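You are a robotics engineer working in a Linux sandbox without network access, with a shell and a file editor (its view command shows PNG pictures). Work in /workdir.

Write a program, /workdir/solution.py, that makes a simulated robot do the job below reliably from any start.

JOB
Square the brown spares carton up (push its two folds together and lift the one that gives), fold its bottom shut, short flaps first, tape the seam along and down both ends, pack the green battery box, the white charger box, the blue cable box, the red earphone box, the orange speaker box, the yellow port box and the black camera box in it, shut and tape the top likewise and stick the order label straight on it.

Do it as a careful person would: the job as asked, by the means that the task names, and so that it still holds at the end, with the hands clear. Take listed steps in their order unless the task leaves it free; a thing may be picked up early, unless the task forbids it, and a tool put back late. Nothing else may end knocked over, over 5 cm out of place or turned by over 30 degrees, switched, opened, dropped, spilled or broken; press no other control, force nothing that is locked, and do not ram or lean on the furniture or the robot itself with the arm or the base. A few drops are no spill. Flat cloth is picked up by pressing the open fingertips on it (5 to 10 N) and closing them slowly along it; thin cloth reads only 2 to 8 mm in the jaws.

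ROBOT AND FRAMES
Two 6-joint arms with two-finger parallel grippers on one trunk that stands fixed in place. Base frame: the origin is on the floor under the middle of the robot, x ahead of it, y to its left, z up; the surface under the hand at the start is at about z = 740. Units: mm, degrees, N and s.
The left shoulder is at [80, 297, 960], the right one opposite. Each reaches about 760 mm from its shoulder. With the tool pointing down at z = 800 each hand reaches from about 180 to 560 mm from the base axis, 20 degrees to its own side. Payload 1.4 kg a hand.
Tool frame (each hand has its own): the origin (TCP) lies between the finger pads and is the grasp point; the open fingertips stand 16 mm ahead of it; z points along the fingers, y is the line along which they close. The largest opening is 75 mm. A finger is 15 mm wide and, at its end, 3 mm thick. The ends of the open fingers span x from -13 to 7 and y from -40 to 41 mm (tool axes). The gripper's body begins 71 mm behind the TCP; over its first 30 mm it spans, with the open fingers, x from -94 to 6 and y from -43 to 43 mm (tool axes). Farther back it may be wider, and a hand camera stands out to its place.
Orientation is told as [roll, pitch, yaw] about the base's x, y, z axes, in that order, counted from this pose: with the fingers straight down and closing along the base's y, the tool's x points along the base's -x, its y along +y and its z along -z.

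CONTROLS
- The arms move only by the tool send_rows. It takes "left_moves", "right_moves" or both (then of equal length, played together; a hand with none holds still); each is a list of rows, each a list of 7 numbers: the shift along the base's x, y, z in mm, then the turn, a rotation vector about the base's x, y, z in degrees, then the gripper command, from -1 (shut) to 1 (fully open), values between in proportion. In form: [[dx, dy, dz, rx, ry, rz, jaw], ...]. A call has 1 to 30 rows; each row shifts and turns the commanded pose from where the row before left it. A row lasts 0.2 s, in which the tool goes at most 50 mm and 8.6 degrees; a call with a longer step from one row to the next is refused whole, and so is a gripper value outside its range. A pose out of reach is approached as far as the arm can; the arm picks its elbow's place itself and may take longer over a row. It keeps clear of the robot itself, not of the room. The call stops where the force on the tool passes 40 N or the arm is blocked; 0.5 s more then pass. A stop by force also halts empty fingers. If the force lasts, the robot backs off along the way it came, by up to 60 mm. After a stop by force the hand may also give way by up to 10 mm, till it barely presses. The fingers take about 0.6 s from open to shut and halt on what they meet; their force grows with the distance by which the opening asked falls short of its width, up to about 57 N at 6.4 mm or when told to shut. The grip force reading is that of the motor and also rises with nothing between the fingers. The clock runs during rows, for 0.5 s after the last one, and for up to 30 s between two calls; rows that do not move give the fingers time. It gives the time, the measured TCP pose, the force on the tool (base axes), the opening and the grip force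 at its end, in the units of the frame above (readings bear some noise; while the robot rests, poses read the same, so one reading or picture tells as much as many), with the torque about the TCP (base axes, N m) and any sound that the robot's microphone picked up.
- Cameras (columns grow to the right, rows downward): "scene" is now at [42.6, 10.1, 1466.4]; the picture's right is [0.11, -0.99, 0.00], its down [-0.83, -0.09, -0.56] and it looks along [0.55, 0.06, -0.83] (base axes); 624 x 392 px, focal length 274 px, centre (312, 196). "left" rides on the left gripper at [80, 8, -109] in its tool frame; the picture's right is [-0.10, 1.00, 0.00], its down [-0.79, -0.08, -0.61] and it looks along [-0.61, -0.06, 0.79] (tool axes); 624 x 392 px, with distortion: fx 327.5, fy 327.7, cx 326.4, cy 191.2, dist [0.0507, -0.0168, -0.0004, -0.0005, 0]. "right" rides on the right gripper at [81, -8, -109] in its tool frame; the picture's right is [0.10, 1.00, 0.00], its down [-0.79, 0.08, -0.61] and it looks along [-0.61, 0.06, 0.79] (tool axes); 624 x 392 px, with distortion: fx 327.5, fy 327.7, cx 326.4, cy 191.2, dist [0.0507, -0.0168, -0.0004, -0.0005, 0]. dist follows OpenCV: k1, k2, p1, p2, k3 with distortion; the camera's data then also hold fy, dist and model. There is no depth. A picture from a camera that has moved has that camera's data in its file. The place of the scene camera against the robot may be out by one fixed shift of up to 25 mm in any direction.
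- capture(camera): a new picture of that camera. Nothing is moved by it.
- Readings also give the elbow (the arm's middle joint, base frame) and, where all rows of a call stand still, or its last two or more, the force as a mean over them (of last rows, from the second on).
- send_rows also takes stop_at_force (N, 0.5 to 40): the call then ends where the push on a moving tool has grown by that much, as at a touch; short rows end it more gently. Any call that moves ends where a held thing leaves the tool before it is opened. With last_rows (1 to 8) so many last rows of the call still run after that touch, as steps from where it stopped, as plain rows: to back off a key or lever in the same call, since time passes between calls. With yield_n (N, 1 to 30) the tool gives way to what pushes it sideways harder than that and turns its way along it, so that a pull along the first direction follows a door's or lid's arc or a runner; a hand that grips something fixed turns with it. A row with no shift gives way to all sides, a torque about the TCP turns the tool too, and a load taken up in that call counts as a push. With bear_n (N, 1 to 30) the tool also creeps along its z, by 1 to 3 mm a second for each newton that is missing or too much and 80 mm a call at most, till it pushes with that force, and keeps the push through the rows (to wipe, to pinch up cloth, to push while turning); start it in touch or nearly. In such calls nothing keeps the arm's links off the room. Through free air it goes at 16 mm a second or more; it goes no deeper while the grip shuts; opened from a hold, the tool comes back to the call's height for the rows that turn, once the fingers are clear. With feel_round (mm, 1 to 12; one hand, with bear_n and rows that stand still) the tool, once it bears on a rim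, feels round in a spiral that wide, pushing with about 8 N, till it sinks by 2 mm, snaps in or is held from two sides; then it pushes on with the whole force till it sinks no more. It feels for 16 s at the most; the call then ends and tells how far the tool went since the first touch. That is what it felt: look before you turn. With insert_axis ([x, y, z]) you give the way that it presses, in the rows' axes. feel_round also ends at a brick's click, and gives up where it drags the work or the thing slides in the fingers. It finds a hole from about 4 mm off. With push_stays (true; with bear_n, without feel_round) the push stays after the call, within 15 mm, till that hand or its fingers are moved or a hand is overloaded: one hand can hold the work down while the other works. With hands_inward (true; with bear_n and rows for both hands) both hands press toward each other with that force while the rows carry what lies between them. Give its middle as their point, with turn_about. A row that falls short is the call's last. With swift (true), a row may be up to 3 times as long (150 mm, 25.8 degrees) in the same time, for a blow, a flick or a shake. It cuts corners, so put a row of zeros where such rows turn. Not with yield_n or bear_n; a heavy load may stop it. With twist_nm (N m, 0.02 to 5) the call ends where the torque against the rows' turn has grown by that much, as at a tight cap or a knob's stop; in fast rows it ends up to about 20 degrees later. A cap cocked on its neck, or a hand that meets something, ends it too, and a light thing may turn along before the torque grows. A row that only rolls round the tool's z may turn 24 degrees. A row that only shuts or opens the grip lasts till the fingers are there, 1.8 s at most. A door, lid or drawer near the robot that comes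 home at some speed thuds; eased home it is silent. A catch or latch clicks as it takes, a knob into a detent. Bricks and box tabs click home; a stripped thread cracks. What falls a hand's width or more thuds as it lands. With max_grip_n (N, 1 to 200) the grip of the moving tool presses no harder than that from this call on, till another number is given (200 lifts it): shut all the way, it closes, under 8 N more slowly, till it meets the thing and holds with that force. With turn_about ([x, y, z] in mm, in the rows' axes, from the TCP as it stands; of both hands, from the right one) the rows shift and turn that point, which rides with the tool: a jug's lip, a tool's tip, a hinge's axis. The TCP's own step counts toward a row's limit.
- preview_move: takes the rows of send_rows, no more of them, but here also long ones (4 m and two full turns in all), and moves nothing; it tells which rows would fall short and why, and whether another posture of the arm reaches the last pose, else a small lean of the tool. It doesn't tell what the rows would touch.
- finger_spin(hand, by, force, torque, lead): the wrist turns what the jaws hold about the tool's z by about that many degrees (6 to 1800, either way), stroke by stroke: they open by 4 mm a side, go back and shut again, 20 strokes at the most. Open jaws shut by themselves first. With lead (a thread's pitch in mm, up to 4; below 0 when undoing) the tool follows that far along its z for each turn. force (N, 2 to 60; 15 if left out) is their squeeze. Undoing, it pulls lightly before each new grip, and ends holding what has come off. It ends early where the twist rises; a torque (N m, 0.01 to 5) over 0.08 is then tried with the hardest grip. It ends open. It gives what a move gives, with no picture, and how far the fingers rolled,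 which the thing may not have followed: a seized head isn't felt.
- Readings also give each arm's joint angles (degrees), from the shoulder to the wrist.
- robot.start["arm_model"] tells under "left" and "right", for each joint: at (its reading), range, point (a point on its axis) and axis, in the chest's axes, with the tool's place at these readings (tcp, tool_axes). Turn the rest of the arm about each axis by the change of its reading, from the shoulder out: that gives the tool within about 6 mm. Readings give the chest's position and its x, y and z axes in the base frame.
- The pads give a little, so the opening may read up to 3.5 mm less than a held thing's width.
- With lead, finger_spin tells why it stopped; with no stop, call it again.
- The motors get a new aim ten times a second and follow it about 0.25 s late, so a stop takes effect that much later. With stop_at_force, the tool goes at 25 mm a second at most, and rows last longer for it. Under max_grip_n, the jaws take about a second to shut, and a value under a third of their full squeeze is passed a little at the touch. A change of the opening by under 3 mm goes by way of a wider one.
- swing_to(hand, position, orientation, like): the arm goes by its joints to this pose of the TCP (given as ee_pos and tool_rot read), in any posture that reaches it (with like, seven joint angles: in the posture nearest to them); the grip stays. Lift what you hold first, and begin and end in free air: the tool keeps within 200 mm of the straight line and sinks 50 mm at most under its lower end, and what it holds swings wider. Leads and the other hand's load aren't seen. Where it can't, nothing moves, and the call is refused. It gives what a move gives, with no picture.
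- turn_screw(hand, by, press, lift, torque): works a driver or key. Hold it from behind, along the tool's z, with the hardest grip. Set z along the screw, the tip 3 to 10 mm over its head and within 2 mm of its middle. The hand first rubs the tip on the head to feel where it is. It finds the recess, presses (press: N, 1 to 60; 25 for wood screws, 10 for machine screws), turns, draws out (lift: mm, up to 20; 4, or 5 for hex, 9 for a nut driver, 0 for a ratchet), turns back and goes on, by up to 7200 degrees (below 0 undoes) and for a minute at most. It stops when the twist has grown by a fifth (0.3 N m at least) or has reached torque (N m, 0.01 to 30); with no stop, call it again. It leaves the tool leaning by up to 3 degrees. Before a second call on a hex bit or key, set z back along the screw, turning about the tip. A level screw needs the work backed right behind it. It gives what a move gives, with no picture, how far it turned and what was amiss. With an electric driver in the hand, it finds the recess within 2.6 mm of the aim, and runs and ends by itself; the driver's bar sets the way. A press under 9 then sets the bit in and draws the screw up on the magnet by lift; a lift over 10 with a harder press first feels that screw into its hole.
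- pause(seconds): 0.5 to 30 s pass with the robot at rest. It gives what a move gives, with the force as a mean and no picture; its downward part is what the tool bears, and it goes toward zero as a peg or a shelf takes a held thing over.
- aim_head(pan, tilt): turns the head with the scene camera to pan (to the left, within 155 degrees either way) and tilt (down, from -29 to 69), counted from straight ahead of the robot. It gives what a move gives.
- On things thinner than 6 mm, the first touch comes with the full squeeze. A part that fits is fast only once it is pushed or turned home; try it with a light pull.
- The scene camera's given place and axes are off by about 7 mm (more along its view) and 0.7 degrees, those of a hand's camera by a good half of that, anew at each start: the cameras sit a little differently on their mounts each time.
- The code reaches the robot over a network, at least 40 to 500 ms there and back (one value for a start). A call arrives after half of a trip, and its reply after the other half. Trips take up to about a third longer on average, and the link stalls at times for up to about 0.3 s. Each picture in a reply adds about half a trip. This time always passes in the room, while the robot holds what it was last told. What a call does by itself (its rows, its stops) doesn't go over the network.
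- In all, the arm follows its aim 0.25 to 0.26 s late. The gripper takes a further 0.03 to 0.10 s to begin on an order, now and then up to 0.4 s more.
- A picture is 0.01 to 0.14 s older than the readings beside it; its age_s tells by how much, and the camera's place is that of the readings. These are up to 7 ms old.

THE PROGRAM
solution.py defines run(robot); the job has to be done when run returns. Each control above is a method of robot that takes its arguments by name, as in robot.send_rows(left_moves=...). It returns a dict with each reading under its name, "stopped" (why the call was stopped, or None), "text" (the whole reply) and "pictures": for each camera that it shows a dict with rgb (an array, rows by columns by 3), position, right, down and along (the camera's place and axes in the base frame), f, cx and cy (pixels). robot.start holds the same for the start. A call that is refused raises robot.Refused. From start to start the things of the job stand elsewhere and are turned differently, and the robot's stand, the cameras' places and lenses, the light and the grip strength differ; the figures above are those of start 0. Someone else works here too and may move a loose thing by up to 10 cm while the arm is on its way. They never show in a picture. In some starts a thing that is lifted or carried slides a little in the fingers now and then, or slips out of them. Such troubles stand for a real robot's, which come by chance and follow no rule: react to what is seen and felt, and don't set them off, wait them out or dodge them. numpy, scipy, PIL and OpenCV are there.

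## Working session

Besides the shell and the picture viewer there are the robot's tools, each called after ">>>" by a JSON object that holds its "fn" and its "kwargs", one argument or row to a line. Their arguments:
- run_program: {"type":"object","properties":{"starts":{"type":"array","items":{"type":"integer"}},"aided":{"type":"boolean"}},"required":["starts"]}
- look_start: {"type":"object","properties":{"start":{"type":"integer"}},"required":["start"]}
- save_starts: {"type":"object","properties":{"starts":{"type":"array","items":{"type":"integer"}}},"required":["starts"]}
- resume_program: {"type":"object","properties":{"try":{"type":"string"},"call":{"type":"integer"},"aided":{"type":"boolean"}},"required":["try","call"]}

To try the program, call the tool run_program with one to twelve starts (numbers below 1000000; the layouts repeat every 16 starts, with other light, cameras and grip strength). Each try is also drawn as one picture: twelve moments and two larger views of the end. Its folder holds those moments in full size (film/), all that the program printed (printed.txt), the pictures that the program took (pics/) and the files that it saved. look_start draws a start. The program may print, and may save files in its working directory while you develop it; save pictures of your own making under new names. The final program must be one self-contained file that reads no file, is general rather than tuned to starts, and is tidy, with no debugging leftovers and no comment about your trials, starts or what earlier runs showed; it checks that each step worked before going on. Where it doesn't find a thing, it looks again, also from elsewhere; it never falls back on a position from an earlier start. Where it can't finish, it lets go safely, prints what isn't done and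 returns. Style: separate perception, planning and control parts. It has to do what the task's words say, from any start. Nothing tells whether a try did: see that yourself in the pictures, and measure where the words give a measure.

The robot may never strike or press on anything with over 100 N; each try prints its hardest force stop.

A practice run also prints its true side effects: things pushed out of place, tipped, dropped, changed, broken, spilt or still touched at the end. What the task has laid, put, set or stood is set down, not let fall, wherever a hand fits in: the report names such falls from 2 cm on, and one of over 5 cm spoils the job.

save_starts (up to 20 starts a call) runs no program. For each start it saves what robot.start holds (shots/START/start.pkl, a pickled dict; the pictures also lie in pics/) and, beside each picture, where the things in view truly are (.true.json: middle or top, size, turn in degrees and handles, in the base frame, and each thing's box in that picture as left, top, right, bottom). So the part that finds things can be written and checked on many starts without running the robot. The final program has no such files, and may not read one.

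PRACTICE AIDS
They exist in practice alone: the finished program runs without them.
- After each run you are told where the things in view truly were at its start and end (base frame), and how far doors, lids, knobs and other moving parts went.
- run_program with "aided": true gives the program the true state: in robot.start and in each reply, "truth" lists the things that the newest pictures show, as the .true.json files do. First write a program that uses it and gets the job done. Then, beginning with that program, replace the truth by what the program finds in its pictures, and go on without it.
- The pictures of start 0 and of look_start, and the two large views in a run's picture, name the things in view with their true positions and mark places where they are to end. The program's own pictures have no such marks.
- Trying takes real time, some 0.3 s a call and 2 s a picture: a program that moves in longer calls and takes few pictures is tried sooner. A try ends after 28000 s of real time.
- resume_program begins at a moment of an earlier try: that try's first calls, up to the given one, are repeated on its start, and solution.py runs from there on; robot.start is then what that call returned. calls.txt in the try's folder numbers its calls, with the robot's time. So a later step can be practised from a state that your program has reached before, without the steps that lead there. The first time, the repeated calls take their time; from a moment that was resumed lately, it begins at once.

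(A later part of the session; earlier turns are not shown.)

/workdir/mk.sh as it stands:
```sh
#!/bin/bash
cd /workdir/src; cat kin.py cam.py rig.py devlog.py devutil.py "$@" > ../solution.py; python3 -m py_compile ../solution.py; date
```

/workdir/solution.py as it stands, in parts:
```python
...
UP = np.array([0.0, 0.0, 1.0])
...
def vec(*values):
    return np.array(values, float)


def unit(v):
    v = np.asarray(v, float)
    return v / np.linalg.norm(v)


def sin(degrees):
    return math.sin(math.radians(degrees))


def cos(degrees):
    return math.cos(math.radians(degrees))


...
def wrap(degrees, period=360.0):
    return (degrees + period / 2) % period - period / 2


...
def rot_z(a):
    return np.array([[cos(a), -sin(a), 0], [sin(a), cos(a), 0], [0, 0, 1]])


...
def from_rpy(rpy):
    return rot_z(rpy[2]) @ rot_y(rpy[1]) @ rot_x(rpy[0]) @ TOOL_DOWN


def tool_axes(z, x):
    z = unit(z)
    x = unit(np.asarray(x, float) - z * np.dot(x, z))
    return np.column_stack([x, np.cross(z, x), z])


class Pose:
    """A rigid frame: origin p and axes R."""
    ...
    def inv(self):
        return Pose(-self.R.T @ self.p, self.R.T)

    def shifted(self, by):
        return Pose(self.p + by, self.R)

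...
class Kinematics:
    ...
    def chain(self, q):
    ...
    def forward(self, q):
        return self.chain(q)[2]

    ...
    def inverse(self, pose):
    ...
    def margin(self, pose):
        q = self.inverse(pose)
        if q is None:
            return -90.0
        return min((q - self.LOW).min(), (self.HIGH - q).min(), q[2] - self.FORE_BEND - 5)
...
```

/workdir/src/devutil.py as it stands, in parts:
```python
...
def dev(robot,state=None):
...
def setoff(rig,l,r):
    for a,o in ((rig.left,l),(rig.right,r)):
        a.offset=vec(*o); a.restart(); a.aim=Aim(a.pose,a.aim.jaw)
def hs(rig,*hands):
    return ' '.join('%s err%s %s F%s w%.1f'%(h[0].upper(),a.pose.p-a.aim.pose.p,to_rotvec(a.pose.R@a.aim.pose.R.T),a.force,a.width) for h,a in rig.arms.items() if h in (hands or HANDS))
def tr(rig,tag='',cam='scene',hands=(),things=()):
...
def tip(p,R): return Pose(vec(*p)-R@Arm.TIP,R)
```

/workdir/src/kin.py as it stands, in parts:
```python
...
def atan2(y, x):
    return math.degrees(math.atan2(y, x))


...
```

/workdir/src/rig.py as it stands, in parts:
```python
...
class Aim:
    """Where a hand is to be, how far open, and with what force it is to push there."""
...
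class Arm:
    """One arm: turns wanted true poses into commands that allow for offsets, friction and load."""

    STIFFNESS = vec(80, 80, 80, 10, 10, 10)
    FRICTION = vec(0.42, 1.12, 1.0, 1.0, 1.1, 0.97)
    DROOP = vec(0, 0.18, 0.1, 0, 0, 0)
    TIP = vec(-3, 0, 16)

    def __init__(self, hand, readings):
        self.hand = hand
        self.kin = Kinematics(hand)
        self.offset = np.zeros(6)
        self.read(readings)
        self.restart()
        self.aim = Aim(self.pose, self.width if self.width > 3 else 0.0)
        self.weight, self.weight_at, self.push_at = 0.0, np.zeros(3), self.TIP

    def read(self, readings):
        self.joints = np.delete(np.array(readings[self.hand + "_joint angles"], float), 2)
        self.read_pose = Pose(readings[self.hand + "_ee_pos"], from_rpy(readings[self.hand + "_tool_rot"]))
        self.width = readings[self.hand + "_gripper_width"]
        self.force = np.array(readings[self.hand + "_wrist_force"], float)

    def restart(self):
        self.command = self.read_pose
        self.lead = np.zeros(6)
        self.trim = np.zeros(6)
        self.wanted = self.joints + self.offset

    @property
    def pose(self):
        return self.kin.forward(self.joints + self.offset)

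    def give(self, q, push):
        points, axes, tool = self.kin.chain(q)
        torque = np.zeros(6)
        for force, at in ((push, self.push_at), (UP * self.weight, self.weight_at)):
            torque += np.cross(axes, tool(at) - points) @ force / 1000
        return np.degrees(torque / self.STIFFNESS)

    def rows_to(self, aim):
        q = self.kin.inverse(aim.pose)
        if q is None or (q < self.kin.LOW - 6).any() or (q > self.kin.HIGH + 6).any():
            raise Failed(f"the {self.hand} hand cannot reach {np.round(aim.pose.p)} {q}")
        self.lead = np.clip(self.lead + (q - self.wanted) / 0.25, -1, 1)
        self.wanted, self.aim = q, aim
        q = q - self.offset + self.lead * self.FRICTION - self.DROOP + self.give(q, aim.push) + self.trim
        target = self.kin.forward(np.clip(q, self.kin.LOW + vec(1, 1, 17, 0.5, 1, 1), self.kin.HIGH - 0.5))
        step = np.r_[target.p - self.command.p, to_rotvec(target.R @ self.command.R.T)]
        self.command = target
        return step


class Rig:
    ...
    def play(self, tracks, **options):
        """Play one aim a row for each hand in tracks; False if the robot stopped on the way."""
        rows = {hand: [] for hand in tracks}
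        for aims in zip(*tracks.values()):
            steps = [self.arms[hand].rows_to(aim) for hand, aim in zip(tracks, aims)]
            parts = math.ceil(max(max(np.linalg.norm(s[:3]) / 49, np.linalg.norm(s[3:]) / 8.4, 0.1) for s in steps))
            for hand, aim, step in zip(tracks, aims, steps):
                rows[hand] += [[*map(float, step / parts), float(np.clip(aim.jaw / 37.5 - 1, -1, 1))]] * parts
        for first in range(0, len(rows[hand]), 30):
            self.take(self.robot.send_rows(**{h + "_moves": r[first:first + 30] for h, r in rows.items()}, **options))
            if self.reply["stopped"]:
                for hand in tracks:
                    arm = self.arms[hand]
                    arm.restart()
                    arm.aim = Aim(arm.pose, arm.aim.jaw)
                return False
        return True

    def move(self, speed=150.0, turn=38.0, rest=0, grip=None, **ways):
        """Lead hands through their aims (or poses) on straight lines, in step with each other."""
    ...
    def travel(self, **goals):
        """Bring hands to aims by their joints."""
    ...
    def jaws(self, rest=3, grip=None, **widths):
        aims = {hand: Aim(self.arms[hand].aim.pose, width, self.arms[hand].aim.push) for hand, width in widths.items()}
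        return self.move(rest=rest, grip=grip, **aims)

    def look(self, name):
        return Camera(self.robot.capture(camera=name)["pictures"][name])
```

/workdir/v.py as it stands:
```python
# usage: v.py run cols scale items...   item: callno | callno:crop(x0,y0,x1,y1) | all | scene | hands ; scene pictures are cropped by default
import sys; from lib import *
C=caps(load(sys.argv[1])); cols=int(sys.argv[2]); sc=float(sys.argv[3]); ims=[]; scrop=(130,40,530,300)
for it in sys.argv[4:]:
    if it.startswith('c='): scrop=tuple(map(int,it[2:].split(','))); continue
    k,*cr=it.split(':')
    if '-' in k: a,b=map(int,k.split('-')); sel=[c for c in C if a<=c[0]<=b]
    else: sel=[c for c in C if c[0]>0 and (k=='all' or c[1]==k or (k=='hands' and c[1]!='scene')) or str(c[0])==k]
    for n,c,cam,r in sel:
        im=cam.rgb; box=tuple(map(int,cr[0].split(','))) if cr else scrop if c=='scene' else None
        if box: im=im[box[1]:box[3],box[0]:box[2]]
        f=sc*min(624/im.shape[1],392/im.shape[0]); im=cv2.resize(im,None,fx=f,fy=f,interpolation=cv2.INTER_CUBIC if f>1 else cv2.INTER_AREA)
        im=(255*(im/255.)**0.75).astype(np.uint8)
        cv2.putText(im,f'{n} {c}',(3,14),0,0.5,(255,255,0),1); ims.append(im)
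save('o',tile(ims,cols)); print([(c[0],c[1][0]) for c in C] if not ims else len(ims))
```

```bash
cd /workdir; python3 - <<'E'
s=open('src/rig.py').read()
s=s.replace('''    TIP = vec(-3, 0, 16)

    def __init__''','''    FLEX = vec(0.0, 0.0, 0.0, 1.0, 1.0, 1.0)
    TIP = vec(-3, 0, 16)

    def __init__''')
s=s.replace('''        self.command = self.read_pose
        self.lead = np.zeros(6)''','''        self.command, self.sent = self.read_pose, self.joints
        self.lead = np.zeros(6)''')
s=s.replace('''    @property
    def pose(self):
        return self.kin.forward(self.joints + self.offset)
''','''    @property
    def torque(self):
        """What the joints exert beyond the arm's own weight and friction."""
        return np.radians(self.sent - self.joints - self.lead * self.FRICTION + self.DROOP) * self.STIFFNESS

    @property
    def angles(self):
        return self.joints + self.offset - self.FLEX * self.torque

    @property
    def pose(self):
        return self.kin.forward(self.angles)

    def push(self):
        """The force that the hand exerts at its working point."""
        points, axes, tool = self.kin.chain(self.angles)
        levers = np.cross(axes, tool(self.push_at) - points) / 1000
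        torque = self.torque - np.cross(axes, tool(self.weight_at) - points) @ UP * self.weight / 1000
        trust = 1 / (np.radians(self.FRICTION) * self.STIFFNESS)
        return np.linalg.lstsq(levers * trust[:, None], torque * trust, rcond=None)[0]
''')
s=s.replace("return np.degrees(torque / self.STIFFNESS)","return np.degrees(torque / self.STIFFNESS) + self.FLEX * torque")
s=s.replace('''        target = self.kin.forward(np.clip(q, self.kin.LOW + vec(1, 1, 17, 0.5, 1, 1), self.kin.HIGH - 0.5))
''','''        self.sent = np.clip(q, self.kin.LOW + vec(1, 1, 17, 0.5, 1, 1), self.kin.HIGH - 0.5)
        target = self.kin.forward(self.sent)
''')
s=s.replace('''            if self.reply["stopped"]:''','''            if self.reply["stopped"] or "out of reach" in self.reply["text"]:''')
open('src/rig.py','w').write(s)
s=open('src/devutil.py').read()
s=s.replace("a.force,a.width)","a.push(),a.width)")
s+='''OFF={8:([-0.4,0,0,0.8,0.5,0],[0.7,-0.8,0.6,-1,1.9,-1]),0:([0.07,-0.44,0.59,0.93,3.37,-4.36],[-0.34,-0.55,0.87,-0.22,0.7,3.5])}
def lookat(arm,eye,target,roll=0):
    """tool pose whose camera is at eye and has target in the free upper part of the picture; best roll near given"""
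    best=None; d=unit(vec(*target)-eye); v=unit(vec(-0.36,0,0.93)); A=tool_axes(v,[1,0,0])
    for r in range(-180,180,10):
        R=tool_axes(d,[0,0,-1] if abs(d[2])<.95 else [-1,0,0])@rot_z(r)@A.T; P=Pose(vec(*eye)-R@vec(80,0,-109),R)
        s=min(arm.kin.margin(P),15)-abs(wrap(r-roll))*0.05
        if best is None or s>best[0]: best=s,P
    return best[1]
'''
open('src/devutil.py','w').write(s)
E
cat > src/e7.py <<'E'
ROLLER=vec(140,-57,0)
def gunpose(P,h,lam):
    e=vec(cos(h),sin(h),0); R=tool_axes([sin(h),-cos(h),0],sin(lam)*e-cos(lam)*UP)
    return Pose(vec(*P)-R@ROLLER,R)
def run(robot):
    robot,rig=dev(robot); setoff(rig,*OFF[8]); R=rig.right
    rig.travel(left=Pose([250,330,1000],from_rpy([0,-10,0])),right=Pose([250,-400,1000],from_rpy([0,-20,0])))
    T=tr(rig,things=['tape'])
    G=Pose([399,-308,769],rot_z(5))
    grasp=Pose([-52,-18,-3],from_rpy([0,-35,0]))
    g=G@grasp
    rig.travel(right=Aim(g.shifted([0,0,70]),45))
    rig.look('right')
    rig.move(right=g,speed=60,rest=2); tr(rig,'at',cam='right',things=['tape'])
    rig.jaws(right=0,rest=4); tr(rig,'grip',cam='right',things=['tape'])
    R.weight_at=grasp.inv()([15,-10,-4]); R.push_at=R.weight_at
    R.weight=3
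    rig.move(right=g.shifted([0,0,60]),speed=40,rest=2); tr(rig,'lift',cam='right',things=['tape']); print(R.torque*10)
    rig.move(right=g.shifted([0,0,160]),speed=80,rest=2); tr(rig,'lift',cam='right',things=['tape']); print(R.torque*10)
    rig.travel(right=gunpose([480,-130,860],0,30)@grasp); tr(rig,'hang',cam='right',things=['tape']); print(R.torque*10); print('model',(R.pose@grasp.inv()).p)
    tr(rig)
    rig.travel(left=lookat(rig.left,[450,200,960],[450,-130,940])); rig.look('left')
    rig.travel(left=lookat(rig.left,[480,70,880],[480,-130,880])); rig.look('left')
    rig.travel(left=lookat(rig.left,[620,60,900],[480,-130,880])); rig.look('left')
    rig.travel(left=lookat(rig.left,[360,60,900],[480,-130,880])); rig.look('left')
E
bash mk.sh e7.py; python3 - <<'E'
exec(open('/workdir/solution.py').read())
k=Kinematics('right'); grasp=Pose([-52,-18,-3],from_rpy([0,-35,0]));G=Pose([399,-308,769],rot_z(5))
print(k.inverse(G@grasp), k.chain(k.inverse(G@grasp))[0])
for P,l in (([480,-130,860],30),([480,-130,766],30),([330,-130,766],30),([530,-130,938],30),([300,-130,938],40)): print(k.inverse(gunpose(P,0,l)@grasp))
class A: kin=Kinematics('left')
for e,t in (([450,200,960],[450,-130,940]),([480,70,880],[480,-130,880]),([620,60,900],[480,-130,880]),([360,60,900],[480,-130,880])):
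    P=lookat(A,e,t);print(P.p,A.kin.inverse(P))
E
```

```text
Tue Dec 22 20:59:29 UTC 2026
[ -8.8  13.7 154.6 -22.6  82.1 -11.4] [[  60.  -300.   960. ]
 [  79.8 -303.1  960. ]
 [ 141.6 -312.7 1216.5]
 [ 248.5 -329.3  988.7]
 [ 289.6 -335.6  927.5]
 [ 289.6 -335.6  927.5]]
[  2.    5.3 113.   29.3  36.   93. ]
[  2.   14.4 125.8   7.3  36.   93. ]
[  3.7 -20.1 158.5   7.2  37.   95.3]
[ 1.7 14.9 83.7 49.3 35.9 92.6]
[  6.1 -50.5 136.   48.6  39.2  97.4]
[450.   67.6 987.3] [ 14.3  22.   91.6  38.1  28.3 -58.5]
[480.  -60.5 915.3] [ 27.8  39.2  88.2   2.3  34.4 -34.4]
[515.2 -23.7 882.9] [  18.3   59.9   93.2  -44.6    2.9 -119.7]
[431.1 -52.6 923.5] [ 38.8  20.  116.8 -19.2  73.1  -8.6]
```

```bash
cd /workdir; sed -i 's/\[480,70,880\]/[480,110,880]/; s/\[620,60,900\]/[560,120,900]/; s/\[360,60,900\]/[340,80,900]/' src/e7.py; bash mk.sh e7.py
```

```text
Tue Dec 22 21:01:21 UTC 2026
```

>>> {"fn": "run_program", "kwargs": {
  "starts": [8],
  "aided": true
}}

```text
start 8: the program ran to its end; ended at 40 s after 23 calls; force stops 0; side effects: pk gun is still touched; picture: runs/011_start8/film.png
truly, at the start (base frame, mm): brown spares carton middle [387.0, 98.0, 742.0], turned -89.0 degrees; green battery box middle [584.0, 106.0, 749.0], turned -150.0 degrees; brown spares carton inside top [342.0, 97.0, 828.0], turned -89.0 degrees; white charger box middle [265.0, 300.0, 757.0], turned -74.0 degrees; blue cable box middle [436.0, 268.0, 752.0], turned -98.0 degrees; red earphone box middle [364.0, 380.0, 754.0], turned -163.0 degrees; orange speaker box middle [585.0, 222.0, 753.0], turned 178.0 degrees; yellow port box middle [310.0, -267.0, 750.0], turned -60.0 degrees; black camera box middle [575.0, 364.0, 751.0], turned 25.0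 degrees; order label middle [651.0, -319.0, 815.0], turned -134.0 degrees; brown spares carton back bottom flap middle [295.0, -73.0, 752.0], turned to 0.0 degrees (shut 90.0, open 0.0); brown spares carton front bottom flap middle [293.0, 96.0, 742.0], turned to 0.0 degrees (shut 90.0, open 0.0); brown spares carton back wall middle [389.0, -72.0, 752.0], turned to 178.0 degrees (shut 90.0, open 0.0); brown spares carton left bottom flap middle [296.0, 132.0, 749.0], turned to 0.0 degrees (shut 90.0, open 0.0); brown spares carton left wall middle [386.0, 133.0, 749.0], turned to 2.0 degrees (shut 90.0, open 0.0); brown spares carton back top flap middle [482.0, -71.0, 752.0], turned to 0.0 degrees (shut 90.0, open 0.0)
truly, at the end (base frame, mm): brown spares carton inside top [342.0, 97.0, 828.0], turned -89.0 degrees; white charger box middle [265.0, 300.0, 757.0], turned -74.0 degrees; blue cable box middle [436.0, 268.0, 752.0], turned -98.0 degrees; red earphone box middle [364.0, 380.0, 754.0], turned -163.0 degrees; orange speaker box middle [585.0, 222.0, 753.0], turned 178.0 degrees; yellow port box middle [310.0, -267.0, 750.0], turned -60.0 degrees; black camera box middle [575.0, 364.0, 751.0], turned 25.0 degrees; order label middle [651.0, -319.0, 815.0], turned -134.0 degrees; red tape gun middle [459.0, -135.0, 993.0], turned -5.0 degrees; brown spares carton back wall middle [389.0, -72.0, 752.0], turned to 178.0 degrees (shut 90.0, open 0.0); brown spares carton back top flap middle [482.0, -71.0, 752.0], turned to 0.0 degrees (shut 90.0, open 0.0); brown spares carton back bottom flap middle [295.0, -73.0, 752.0], turned to 0.0 degrees (shut 90.0, open 0.0); brown spares carton front top flap middle [480.0, 99.0, 742.0], turned to 0.0 degrees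 (shut 90.0, open 0.0); brown spares carton left wall middle [386.0, 133.0, 749.0], turned to 2.0 degrees (shut 90.0, open 0.0); brown spares carton left top flap middle [476.0, 134.0, 749.0], turned to 0.0 degrees (shut 90.0, open 0.0); brown spares carton front bottom flap middle [293.0, 96.0, 742.0], turned to 0.0 degrees (shut 90.0, open 0.0)
truly, parts that move: brown spares carton back bottom flap turns from 90 (shut) to 0 (open) degrees: 0 at the start, 0 to 0 on the way, 0 at the end; brown spares carton front bottom flap turns from 90 (shut) to 0 (open) degrees: 0 at the start, 0 to 0 on the way, 0 at the end; brown spares carton back wall turns from 90 (shut) to 0 (open) degrees: 178 at the start, 178 to 178 on the way, 178 at the end; brown spares carton left bottom flap turns from 90 (shut) to 0 (open) degrees: 0 at the start, 0 to 0 on the way, 0 at the end; brown spares carton left wall turns from 90 (shut) to 0 (open) degrees: 2 at the start, 2 to 2 on the way, 2 at the end; brown spares carton back top flap turns from 90 (shut) to 0 (open) degrees: 0 at the start, 0 to 0 on the way, 0 at the end; brown spares carton left top flap turns from 90 (shut) to 0 (open) degrees: 0 at the start, 0 to 0 on the way, 0 at the end; brown spares carton right bottom flap turns from 90 (shut) to 0 (open) degrees: -0 at the start, -0 to -0 on the way, -0 at the end
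 -0.3 -0.9] F[ 0.7 -0.2 -2.3] w75.2
     {'name': 'red tape gun', 'centre': [399.0, -308.0, 769.0], 'size': [307.0, 125.0, 58.0], 'yaw': 5.0, 'tilt': 0, 'foot_top_z': [740.0, 798.0], 'handles': [[307.0, -333.0, 769.0]]}
#6 11s at ([387.0, 98.0, 742.0], -89.0, 0) bbf=0 rbf=0 rtf=0 bw=178 rw=2 | L err[-0.2 -0.2  1.2] [ 0.1 -0.6 -0.3] F[-0.1  0.  -0.8] w75.1 R err[-4.1 -0.7 -2.9] [-0.3  0.7 -0.7] F[-1.4  0.3  3. ] w45.0
     {'name': 'red tape gun', 'centre': [399.0, -308.0, 769.0], 'size': [307.0, 125.0, 58.0], 'yaw': 5.0, 'tilt': 0, 'foot_top_z': [740.0, 798.0], 'handles': [[307.0, -333.0, 769.0]]}
#8 13s grip ([387.0, 98.0, 742.0], -89.0, 0) bbf=0 rbf=0 rtf=0 bw=178 rw=2 | L err[ 0.3 -0.1  1.2] [ 0.1 -0.7 -0.3] F[-0.1  0.  -0.7] w75.1 R err[-3.7 -1.1 -2.7] [-0.4  0.6 -0.8] F[-1.5  0.3  3.2] w22.0
     {'name': 'red tape gun', 'centre': [399.0, -307.0, 769.0], 'size': [307.0, 125.0, 58.0], 'yaw': 5.0, 'tilt': 0, 'foot_top_z': [740.0, 798.0], 'handles': [[307.0, -332.0, 769.0]]}
#10 16s lift ([387.0, 98.0, 742.0], -89.0, 0) bbf=0 rbf=0 rtf=0 bw=178 rw=2 | L err[-0.  -0.2  0.8] [ 0.1 -0.6 -0.3] F[-0.1  0.  -0.3] w75.1 R err[-8.7 -0.5 -5.1] [-0.3  2.  -0.9] F[-0.9  0.2  2.8] w22.0
     {'name': 'red tape gun', 'centre': [396.0, -308.0, 826.0], 'size': [307.0, 125.0, 58.0], 'yaw': 4.0, 'tilt': 1, 'foot_top_z': [794.0, 858.0], 'handles': [[304.0, -332.0, 827.0]]}
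[ -3.1 -11.9 -16.4  -6.8  -2.6  -0.7]
#12 19s lift ([387.0, 98.0, 742.0], -89.0, 0) bbf=0 lbf=0 rtf=0 bw=178 rw=2 | L err[-0.  -0.2  0.8] [ 0.1 -0.6 -0.3] F[-0.1  0.  -0.3] w75.1 R err[-9.4 -0.4 -5.8] [-0.3  2.1 -0.9] F[0.  0.3 1.6] w22.0
     {'name': 'red tape gun', 'centre': [396.0, -308.0, 924.0], 'size': [307.0, 125.0, 58.0], 'yaw': 4.0, 'tilt': 1, 'foot_top_z': [892.0, 956.0], 'handles': [[304.0, -332.0, 926.0]]}
[ -3.1  -6.3 -22.7  -7.   -2.6  -0.7]
#14 24s hang ([387.0, 98.0, 742.0], -89.0, 0) bbf=0 lbf=0 btf=0 bw=178 lw=2 | L err[-0.4  0.1  0.4] [ 0.1 -0.5 -0.2] F[-0.1 -0.1  0.1] w75.1 R err[ -3.2  -2.2 -10.3] [-1.4  2.6 -1.1] F[0.3 0.3 1.7] w22.0
     {'name': 'red tape gun', 'centre': [458.0, -136.0, 991.0], 'size': [307.0, 125.0, 58.0], 'yaw': -5.0, 'tilt': 88, 'foot_top_z': [825.0, 1157.0], 'handles': [[399.0, -132.0, 1066.0]]}
[  0.2  -9.9 -23.9  -5.6  -6.6  -1. ]
model [ 454.4 -133.9  997.7]
#15 24s  ([387.0, 98.0, 742.0], -89.0, 0) bbf=0 lbf=0 btf=0 bw=178 lw=2 | L err[-0.4  0.1  0.4] [ 0.1 -0.5 -0.2] F[-0.1 -0.1  0.1] w75.1 R err[ -3.2  -2.2 -10.3] [-1.4  2.6 -1.1] F[0.3 0.3 1.7] w22.0
```

```bash
cd /workdir; python3 v.py 11 3 1 4 8 12 14 15:0,0,624,392 17 19 21 23
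```

```text
9
```

View /workdir/pics/o.png

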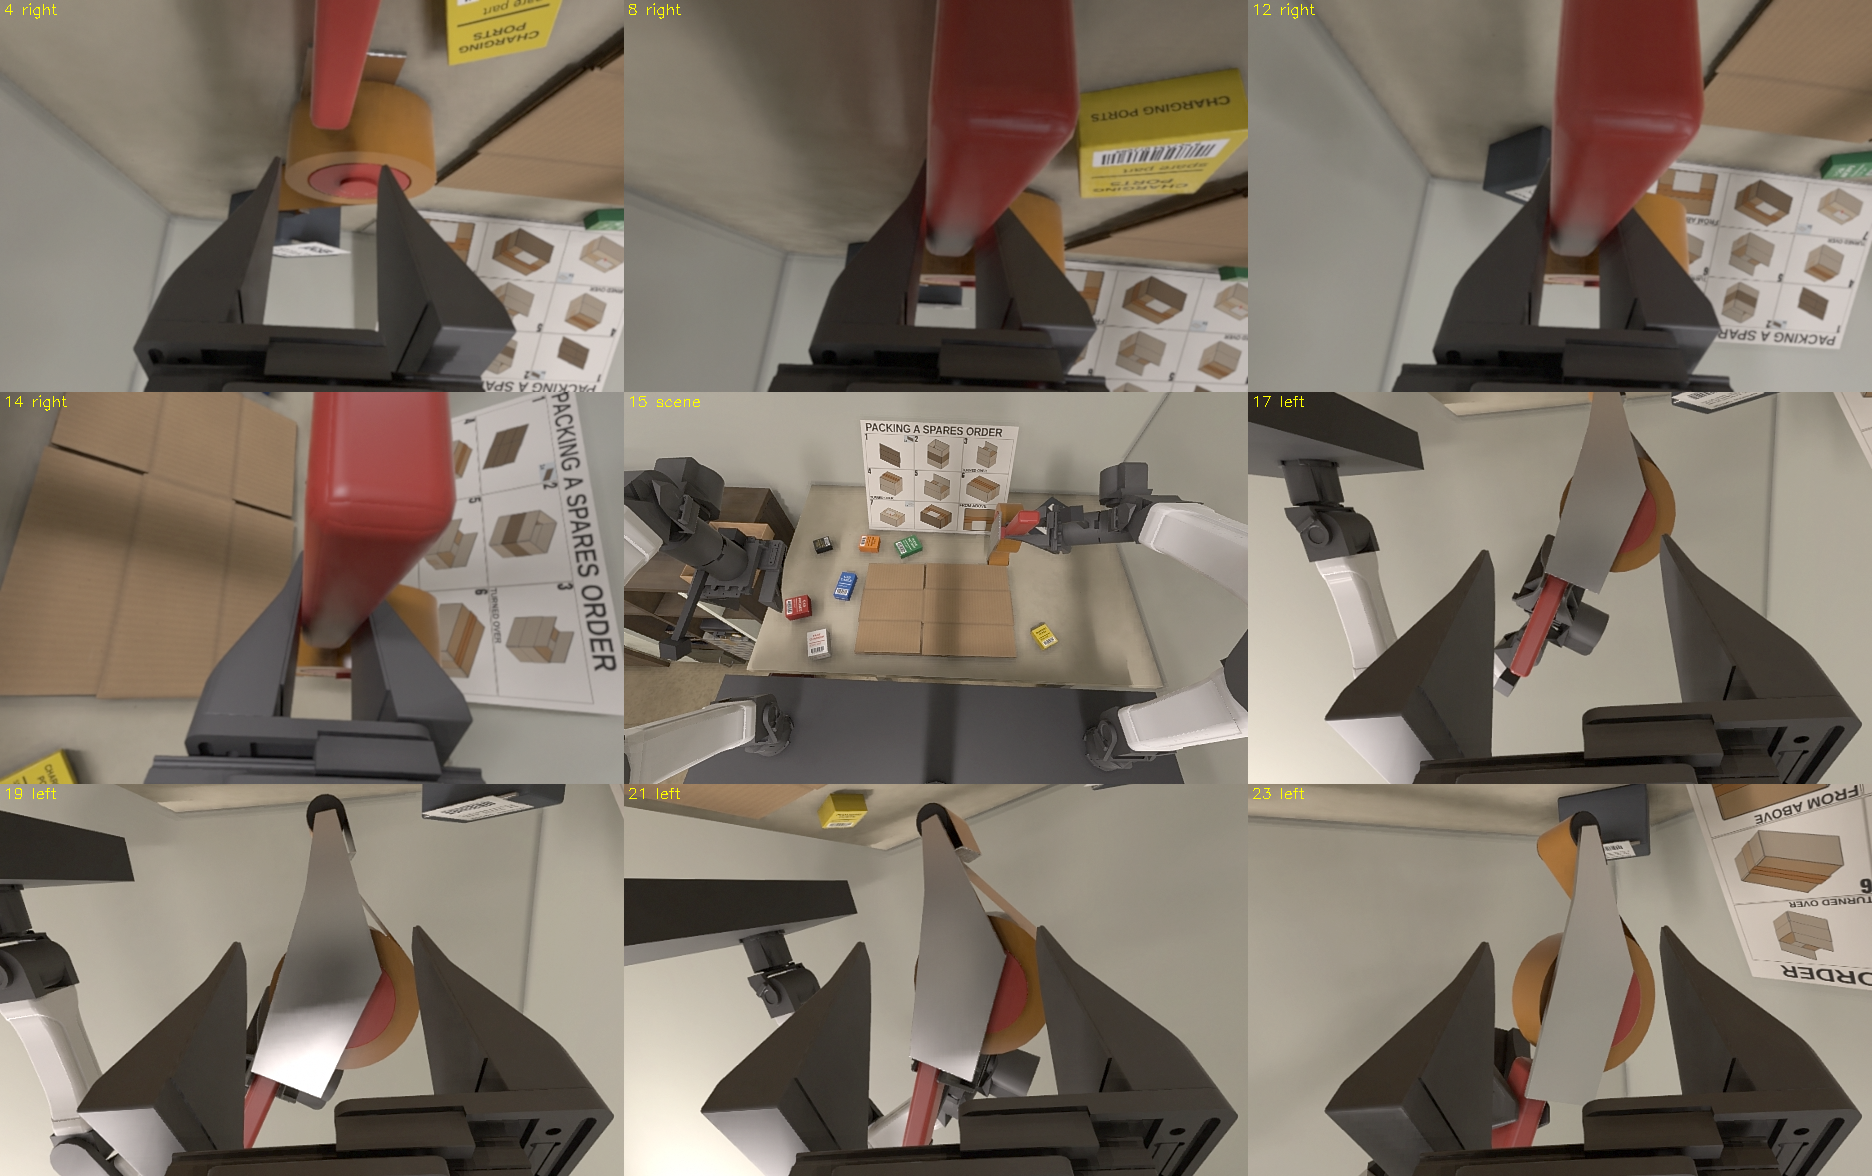

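```bash
cd /workdir; cat > src/gun0.py <<'E'
ROLLER=vec(140,-57,0)
def gunpose(P,h,lam):
    e=vec(cos(h),sin(h),0); R=tool_axes([sin(h),-cos(h),0],sin(lam)*e-cos(lam)*UP)
    return Pose(vec(*P)-R@ROLLER,R)
E
cat > src/e8.py <<'E'
def run(robot):
    robot,rig=dev(robot); setoff(rig,*OFF[8]); R=rig.right
    rig.travel(left=Pose([250,330,1000],from_rpy([0,-10,0])),right=Pose([250,-400,1000],from_rpy([0,-20,0])))
    G=Pose([399,-308,769],rot_z(5))
    grasp=Pose([-52,-18,-3],from_rpy([0,-32,0]))
    g=G@grasp
    RL=rot_z(-80)@from_rpy([0,-35,0])
    rig.travel(right=Aim(g.shifted([0,0,70]),45),left=Aim(tip([410,20,800],RL),75))
    rig.move(right=g,left=Aim(tip([410,20,755],RL),75,[0,0,-8]),speed=60,rest=2)
    rig.jaws(right=0,rest=4); grasp=G.inv()@R.pose; print(grasp.p)
    R.weight_at=grasp.inv()([15,-10,-4]); R.push_at=grasp.inv()(ROLLER)
    R.weight=3.7
    def st(tag,cam='left'):
        T={t['name']:t for t in robot.capture(camera=cam)['truth']}.get('red tape gun',{})
        M=R.pose@grasp.inv()
        print(robot.n,tag,'roller',M(ROLLER),'lean %.1f'%atan2(M.R[0,0],-M.R[2,0]),'F',R.push(),'true-model',T and T['centre']-M.p,T and T['handles'][0]-M([-94,-17,0]))
    def go(x,z,lam,f=(0,0,0),**k): rig.move(right=Aim(gunpose([x,-130,z],0,lam)@grasp,0,f),**dict(dict(speed=40,turn=15,rest=1),**k))
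    rig.move(right=g.shifted([0,0,160]),speed=80)
    rig.travel(right=gunpose([490,-130,860],0,30)@grasp)
    go(490,780,30); st('above')
    go(490,766,30); st('touch')
    go(490,766,30,(0,0,-2)); st('2N')
    go(490,766,30); go(490,790,30); st('lift')
    go(490,766,30); go(490,766,30,(0,0,-5)); st('5N')
    for x in (470,440,400,350):
        go(x,766,30,(-2,0,-5)); st('roll')
    st('','scene')
    for l in (0,-20,-30,-38,-46):
        go(330,766,l,(-2,0,-3)); st('tilt')
    go(300,780,-50,(-2,0,0)); st('pull')
    go(300,830,0); st('up'); st('','scene')
E
bash mk.sh gun0.py e8.py
```

```text
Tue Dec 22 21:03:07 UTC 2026
```

>>> {"fn": "run_program", "kwargs": {
  "starts": [8],
  "aided": true
}}

```text
start 8: the program crashed; ended at 49 s after 33 calls; force stops 0; side effects: pk carton back is still touched; pk gun is still touched; picture: runs/012_start8/film.png
truly, at the start (base frame, mm): brown spares carton middle [387.0, 98.0, 742.0], turned -89.0 degrees; green battery box middle [584.0, 106.0, 749.0], turned -150.0 degrees; brown spares carton inside top [342.0, 97.0, 828.0], turned -89.0 degrees; white charger box middle [265.0, 300.0, 757.0], turned -74.0 degrees; blue cable box middle [436.0, 268.0, 752.0], turned -98.0 degrees; red earphone box middle [364.0, 380.0, 754.0], turned -163.0 degrees; orange speaker box middle [585.0, 222.0, 753.0], turned 178.0 degrees; yellow port box middle [310.0, -267.0, 750.0], turned -60.0 degrees; black camera box middle [575.0, 364.0, 751.0], turned 25.0 degrees; order label middle [651.0, -319.0, 815.0], turned -134.0 degrees; brown spares carton back bottom flap middle [295.0, -73.0, 752.0], turned to 0.0 degrees (shut 90.0, open 0.0); brown spares carton front bottom flap middle [293.0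, 96.0, 742.0], turned to 0.0 degrees (shut 90.0, open 0.0); brown spares carton back wall middle [389.0, -72.0, 752.0], turned to 178.0 degrees (shut 90.0, open 0.0); brown spares carton left bottom flap middle [296.0, 132.0, 749.0], turned to 0.0 degrees (shut 90.0, open 0.0); brown spares carton left wall middle [386.0, 133.0, 749.0], turned to 2.0 degrees (shut 90.0, open 0.0); brown spares carton back top flap middle [482.0, -71.0, 752.0], turned to 0.0 degrees (shut 90.0, open 0.0)
truly, at the end (base frame, mm): green battery box middle [588.0, 104.0, 749.0], turned -150.0 degrees; brown spares carton inside top [363.0, 106.0, 828.0], turned -97.0 degrees; white charger box middle [265.0, 300.0, 757.0], turned -74.0 degrees; blue cable box middle [436.0, 268.0, 752.0], turned -98.0 degrees; red earphone box middle [364.0, 380.0, 754.0], turned -163.0 degrees; yellow port box middle [310.0, -267.0, 750.0], turned -60.0 degrees; order label middle [651.0, -319.0, 815.0], turned -134.0 degrees; red tape gun middle [433.0, -124.0, 856.0], turned -179.0 degrees; brown spares carton left wall middle [411.0, 135.0, 749.0], turned to 2.0 degrees (shut 90.0, open 0.0); brown spares carton back wall middle [386.0, -68.0, 751.0], turned to 178.0 degrees (shut 90.0, open 0.0); brown spares carton front top flap middle [500.0, 89.0, 742.0], turned to 0.2 degrees (shut 90.0, open 0.0); brown spares carton front bottom flap middle [314.0, 112.0, 742.0], turned to 0.0 degrees (shut 90.0, open 0.0); brown spares carton left top flap middle [500.0, 124.0, 748.0], turned to 0.0 degrees (shut 90.0, open 0.0); brown spares carton left bottom flap middle [322.0, 146.0, 749.0], turned to 0.0 degrees (shut 90.0, open 0.0); brown spares carton back top flap middle [479.0, -80.0, 751.0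], turned to 0.3 degrees (shut 90.0, open 0.0); brown spares carton back bottom flap middle [293.0, -57.0, 751.0], turned to 0.4 degrees (shut 90.0, open 0.0)
truly, parts that move: brown spares carton back bottom flap turns from 90 (shut) to 0 (open) degrees: 0 at the start, 0 to 0.4 on the way, 0.4 at the end; brown spares carton front bottom flap turns from 90 (shut) to 0 (open) degrees: 0 at the start, 0 to 0 on the way, 0 at the end; brown spares carton back wall turns from 90 (shut) to 0 (open) degrees: 178 at the start, 178 to 178 on the way, 178 at the end; brown spares carton left bottom flap turns from 90 (shut) to 0 (open) degrees: 0 at the start, 0 to 0 on the way, 0 at the end; brown spares carton left wall turns from 90 (shut) to 0 (open) degrees: 2 at the start, 2 to 2 on the way, 2 at the end; brown spares carton back top flap turns from 90 (shut) to 0 (open) degrees: 0 at the start, 0 to 0.3 on the way, 0.3 at the end; brown spares carton left top flap turns from 90 (shut) to 0 (open) degrees: 0 at the start, 0 to 0 on the way, 0 at the end; brown spares carton front top flap turns from 90 (shut) to 0 (open) degrees: 0 at the start, 0 to 0.2 on the way, 0.2 at the end
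8.4 -127.6  768.1] lean 29.7 F [ 0.1 -0.1 -2.3] true-model [-1.6  0.9 -5. ] [-1.2  1.4 -5.2]
15 lift roller [ 482.3 -127.4  785.4] lean 28.1 F [ 0.1 -0.6  0.8] true-model [-1.5  0.4 -5.8] [-1.2  1.8 -6.6]
18 5N roller [ 485.9 -124.7  768.9] lean 29.3 F [ 0.4 -0.1 -5.7] true-model [-2.1  0.6 -5.8] [-1.2  2.3 -5.4]
20 roll roller [ 463.6 -121.6  770.5] lean 29.4 F [-1.4 -0.1 -6.3] true-model [-2.6  0.3 -6.4] [-0.7  1.3 -5.9]
22 roll roller [ 428.7 -119.6  770.5] lean 28.4 F [-0.9  0.2 -6.9] true-model [-3.2  0.7 -6.6] [-1.6  2.4 -6.1]
24 roll roller [ 386.  -118.8  769.7] lean 28.2 F [-1.3 -0.7 -5.8] true-model [-3.2  0.7 -6. ] [-1.8  2.4 -4.7]
26 roll roller [ 341.1 -123.2  768.2] lean 28.9 F [-1.4 -0.4 -5.4] true-model [-3.2  1.7 -4.3] [-1.9  2.1 -4.3]
27  roller [ 341.1 -123.2  768.2] lean 28.9 F [-1.4 -0.4 -5.4] true-model [-3.2  1.7 -4.3] [-1.9  2.1 -4.3]
29 tilt roller [ 296.7 -121.   771.7] lean -6.6 F [-0.2 -1.  -2.9] true-model [-4.3  2.6 -4.2] [-4.2  3.4 -4.5]
31 tilt roller [ 307.7 -125.1  773.9] lean -24.3 F [-0.4 -1.3 -2.2] true-model [-4.3  2.9 -4.9] [-5.6  3.9 -4.6]
33 tilt roller [ 314.6 -125.4  774.4] lean -33.1 F [-0.3 -1.5 -1.9] true-model [-5.8  2.3 -4.5] [-5.9  3.7 -4.5]
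Traceback (most recent call last):
  File "solution.py", line 443, in run
    go(330,766,l,(-2,0,-3)); st('tilt')
    ~~^^^^^^^^^^^^^^^^^^^^^
  File "solution.py", line 431, in go
    def go(x,z,lam,f=(0,0,0),**k): rig.move(right=Aim(gunpose([x,-130,z],0,lam)@grasp,0,f),**dict(dict(speed=40,turn=15,rest=1),**k))
                                   ~~~~~~~~^^^^^^^^^^^^^^^^^^^^^^^^^^^^^^^^^^^^^^^^^^^^^^^^^^^^^^^^^^^^^^^^^^^^^^^^^^^^^^^^^^^^^^^^^^
  File "solution.py", line 318, in move
    return self.play({hand: track + track[-1:] * rest for hand, track in tracks.items()}, **options)
           ~~~~~~~~~^^^^^^^^^^^^^^^^^^^^^^^^^^^^^^^^^^^^^^^^^^^^^^^^^^^^^^^^^^^^^^^^^^^^^^^^^^^^^^^^
  File "solution.py", line 287, in play
    steps = [self.arms[hand].rows_to(aim) for hand, aim in zip(tracks, aims)]
             ~~~~~~~~~~~~~~~~~~~~~~~^^^^^
  File "solution.py", line 258, in rows_to
    raise Failed(f"the {self.hand} hand cannot reach {np.round(aim.pose.p)} {q}")
<run_path>.Failed: the right hand cannot reach [ 480. -124.  896.] [ 1.4 64.3 58.3 94.8 30.6 91.7]
```

```bash
cd /workdir; head -c 1500 runs/012*/printed.txt; python3 v.py 12 5 0.6 all
```

```text
[-55.3 -18.8  -5.6]
8 above roller [ 481.3 -132.2  774.2] lean 27.9 F [0.4 0.1 0.7] true-model [-1.2  0.9 -3.6] [-1.3  1.6 -4.7]
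10 touch roller [ 486.9 -129.   767. ] lean 29.2 F [ 0.4  0.1 -0.2] true-model [-1.4  1.5 -4. ] [-0.7  1.4 -4.8]
12 2N roller [ 488.4 -127.6  768.1] lean 29.7 F [ 0.1 -0.1 -2.3] true-model [-1.6  0.9 -5. ] [-1.2  1.4 -5.2]
15 lift roller [ 482.3 -127.4  785.4] lean 28.1 F [ 0.1 -0.6  0.8] true-model [-1.5  0.4 -5.8] [-1.2  1.8 -6.6]
18 5N roller [ 485.9 -124.7  768.9] lean 29.3 F [ 0.4 -0.1 -5.7] true-model [-2.1  0.6 -5.8] [-1.2  2.3 -5.4]
20 roll roller [ 463.6 -121.6  770.5] lean 29.4 F [-1.4 -0.1 -6.3] true-model [-2.6  0.3 -6.4] [-0.7  1.3 -5.9]
22 roll roller [ 428.7 -119.6  770.5] lean 28.4 F [-0.9  0.2 -6.9] true-model [-3.2  0.7 -6.6] [-1.6  2.4 -6.1]
24 roll roller [ 386.  -118.8  769.7] lean 28.2 F [-1.3 -0.7 -5.8] true-model [-3.2  0.7 -6. ] [-1.8  2.4 -4.7]
26 roll roller [ 341.1 -123.2  768.2] lean 28.9 F [-1.4 -0.4 -5.4] true-model [-3.2  1.7 -4.3] [-1.9  2.1 -4.3]
27  roller [ 341.1 -123.2  768.2] lean 28.9 F [-1.4 -0.4 -5.4] true-model [-3.2  1.7 -4.3] [-1.9  2.1 -4.3]
29 tilt roller [ 296.7 -121.   771.7] lean -6.6 F [-0.2 -1.  -2.9] true-model [-4.3  2.6 -4.2] [-4.2  3.4 -4.5]
31 tilt roller [ 307.7 -125.1  773.9] lean -24.3 F [-0.4 -1.3 -2.2] true-model [-4.3  2.9 -4.9] [-5.6  3.9 -4.6]
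33 tilt roller [ 314.6 -125.4  774.4] lean -33.1 F [-0.3 -1.5 -1.9] true-model [-5.8  2.3 -4.5] [-5.9  3.7 -4.5]
Traceback (most recent call last13
```

View /workdir/pics/o.png

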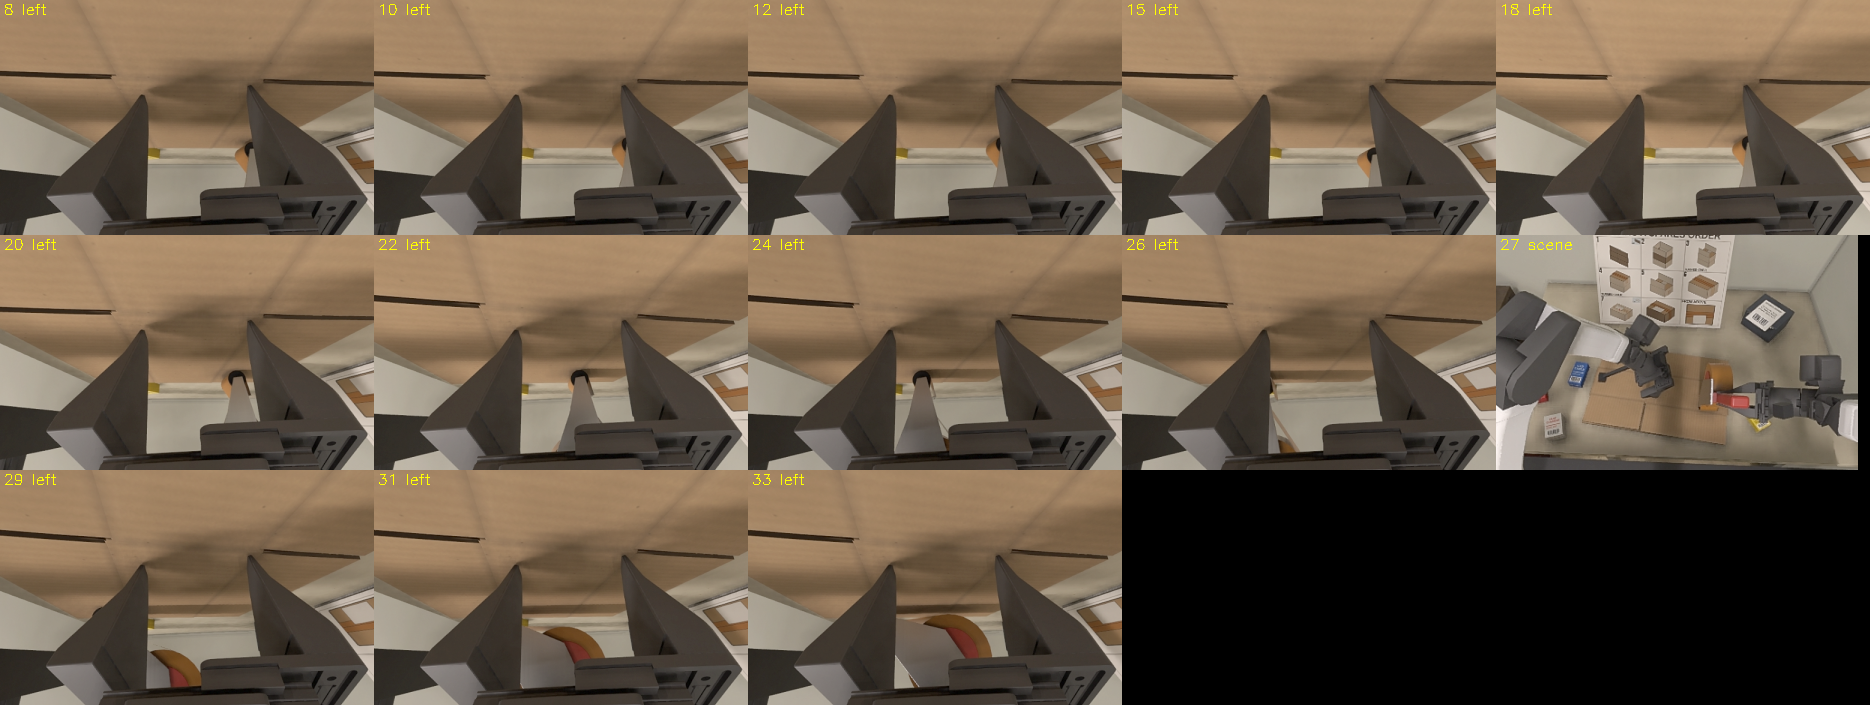

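```bash
cd /workdir; python3 v.py 12 3 0.8 15:330,215,450,300 20:330,215,450,300 22:310,215,430,300 24:260,215,430,320 29:230,215,430,340 27:290,130,410,230
```

```text
6
```

View /workdir/pics/o.png

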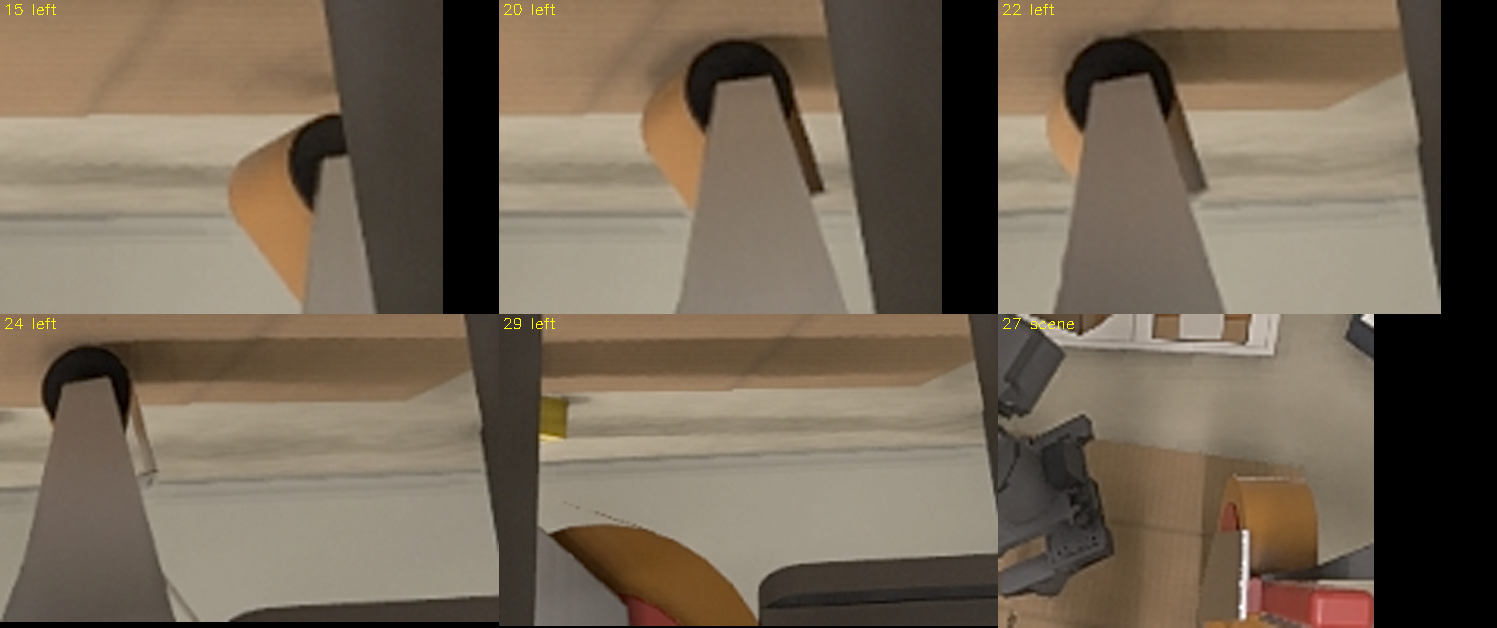

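```bash
cd /workdir; python3 - <<'E'
s=open('src/e8.py').read()
s=s[:s.index("    go(490,780,30); st('above')")]
s=s.replace("[410,20,800]","[300,-40,800]").replace("[410,20,755]","[300,-40,755]").replace("rot_z(-80)","rot_z(-115)").replace("[0,0,-8]","[0,0,-12]").replace("R.weight=3.7","R.weight=4.1")
s+='''    go(505,780,40)
    for x,f in ((505,0.5),(470,0.5),(470,1.5),(430,1.5),(430,3),(390,3),(390,5),(330,5)):
        go(x,768,40 if x>400 else 20,(-1,0,-f)); M=R.pose@grasp.inv(); print(M(ROLLER),R.push())
    st('')
    go(300,790,10,(-1,0,0)); st('span'); st('','scene')
    go(260,790,0,(-1,0,0)); st('span')
    go(235,757,-10,(-1,0,0)); st('down')
    go(225,757,-25,(-1,0,0)); st('tilt')
    go(220,757,-33,(-1,0,-2)); st('tilt')
    go(200,745,-33,(-2,0,-3)); st('tilt')
    go(230,830,-10); st('up')
    rig.move(right=gunpose([300,-230,860],0,10)@grasp); st(''); st('','scene')
'''
open('src/e8.py','w').write(s)
E
bash mk.sh gun0.py e8.py
```

```text
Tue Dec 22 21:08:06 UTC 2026
```

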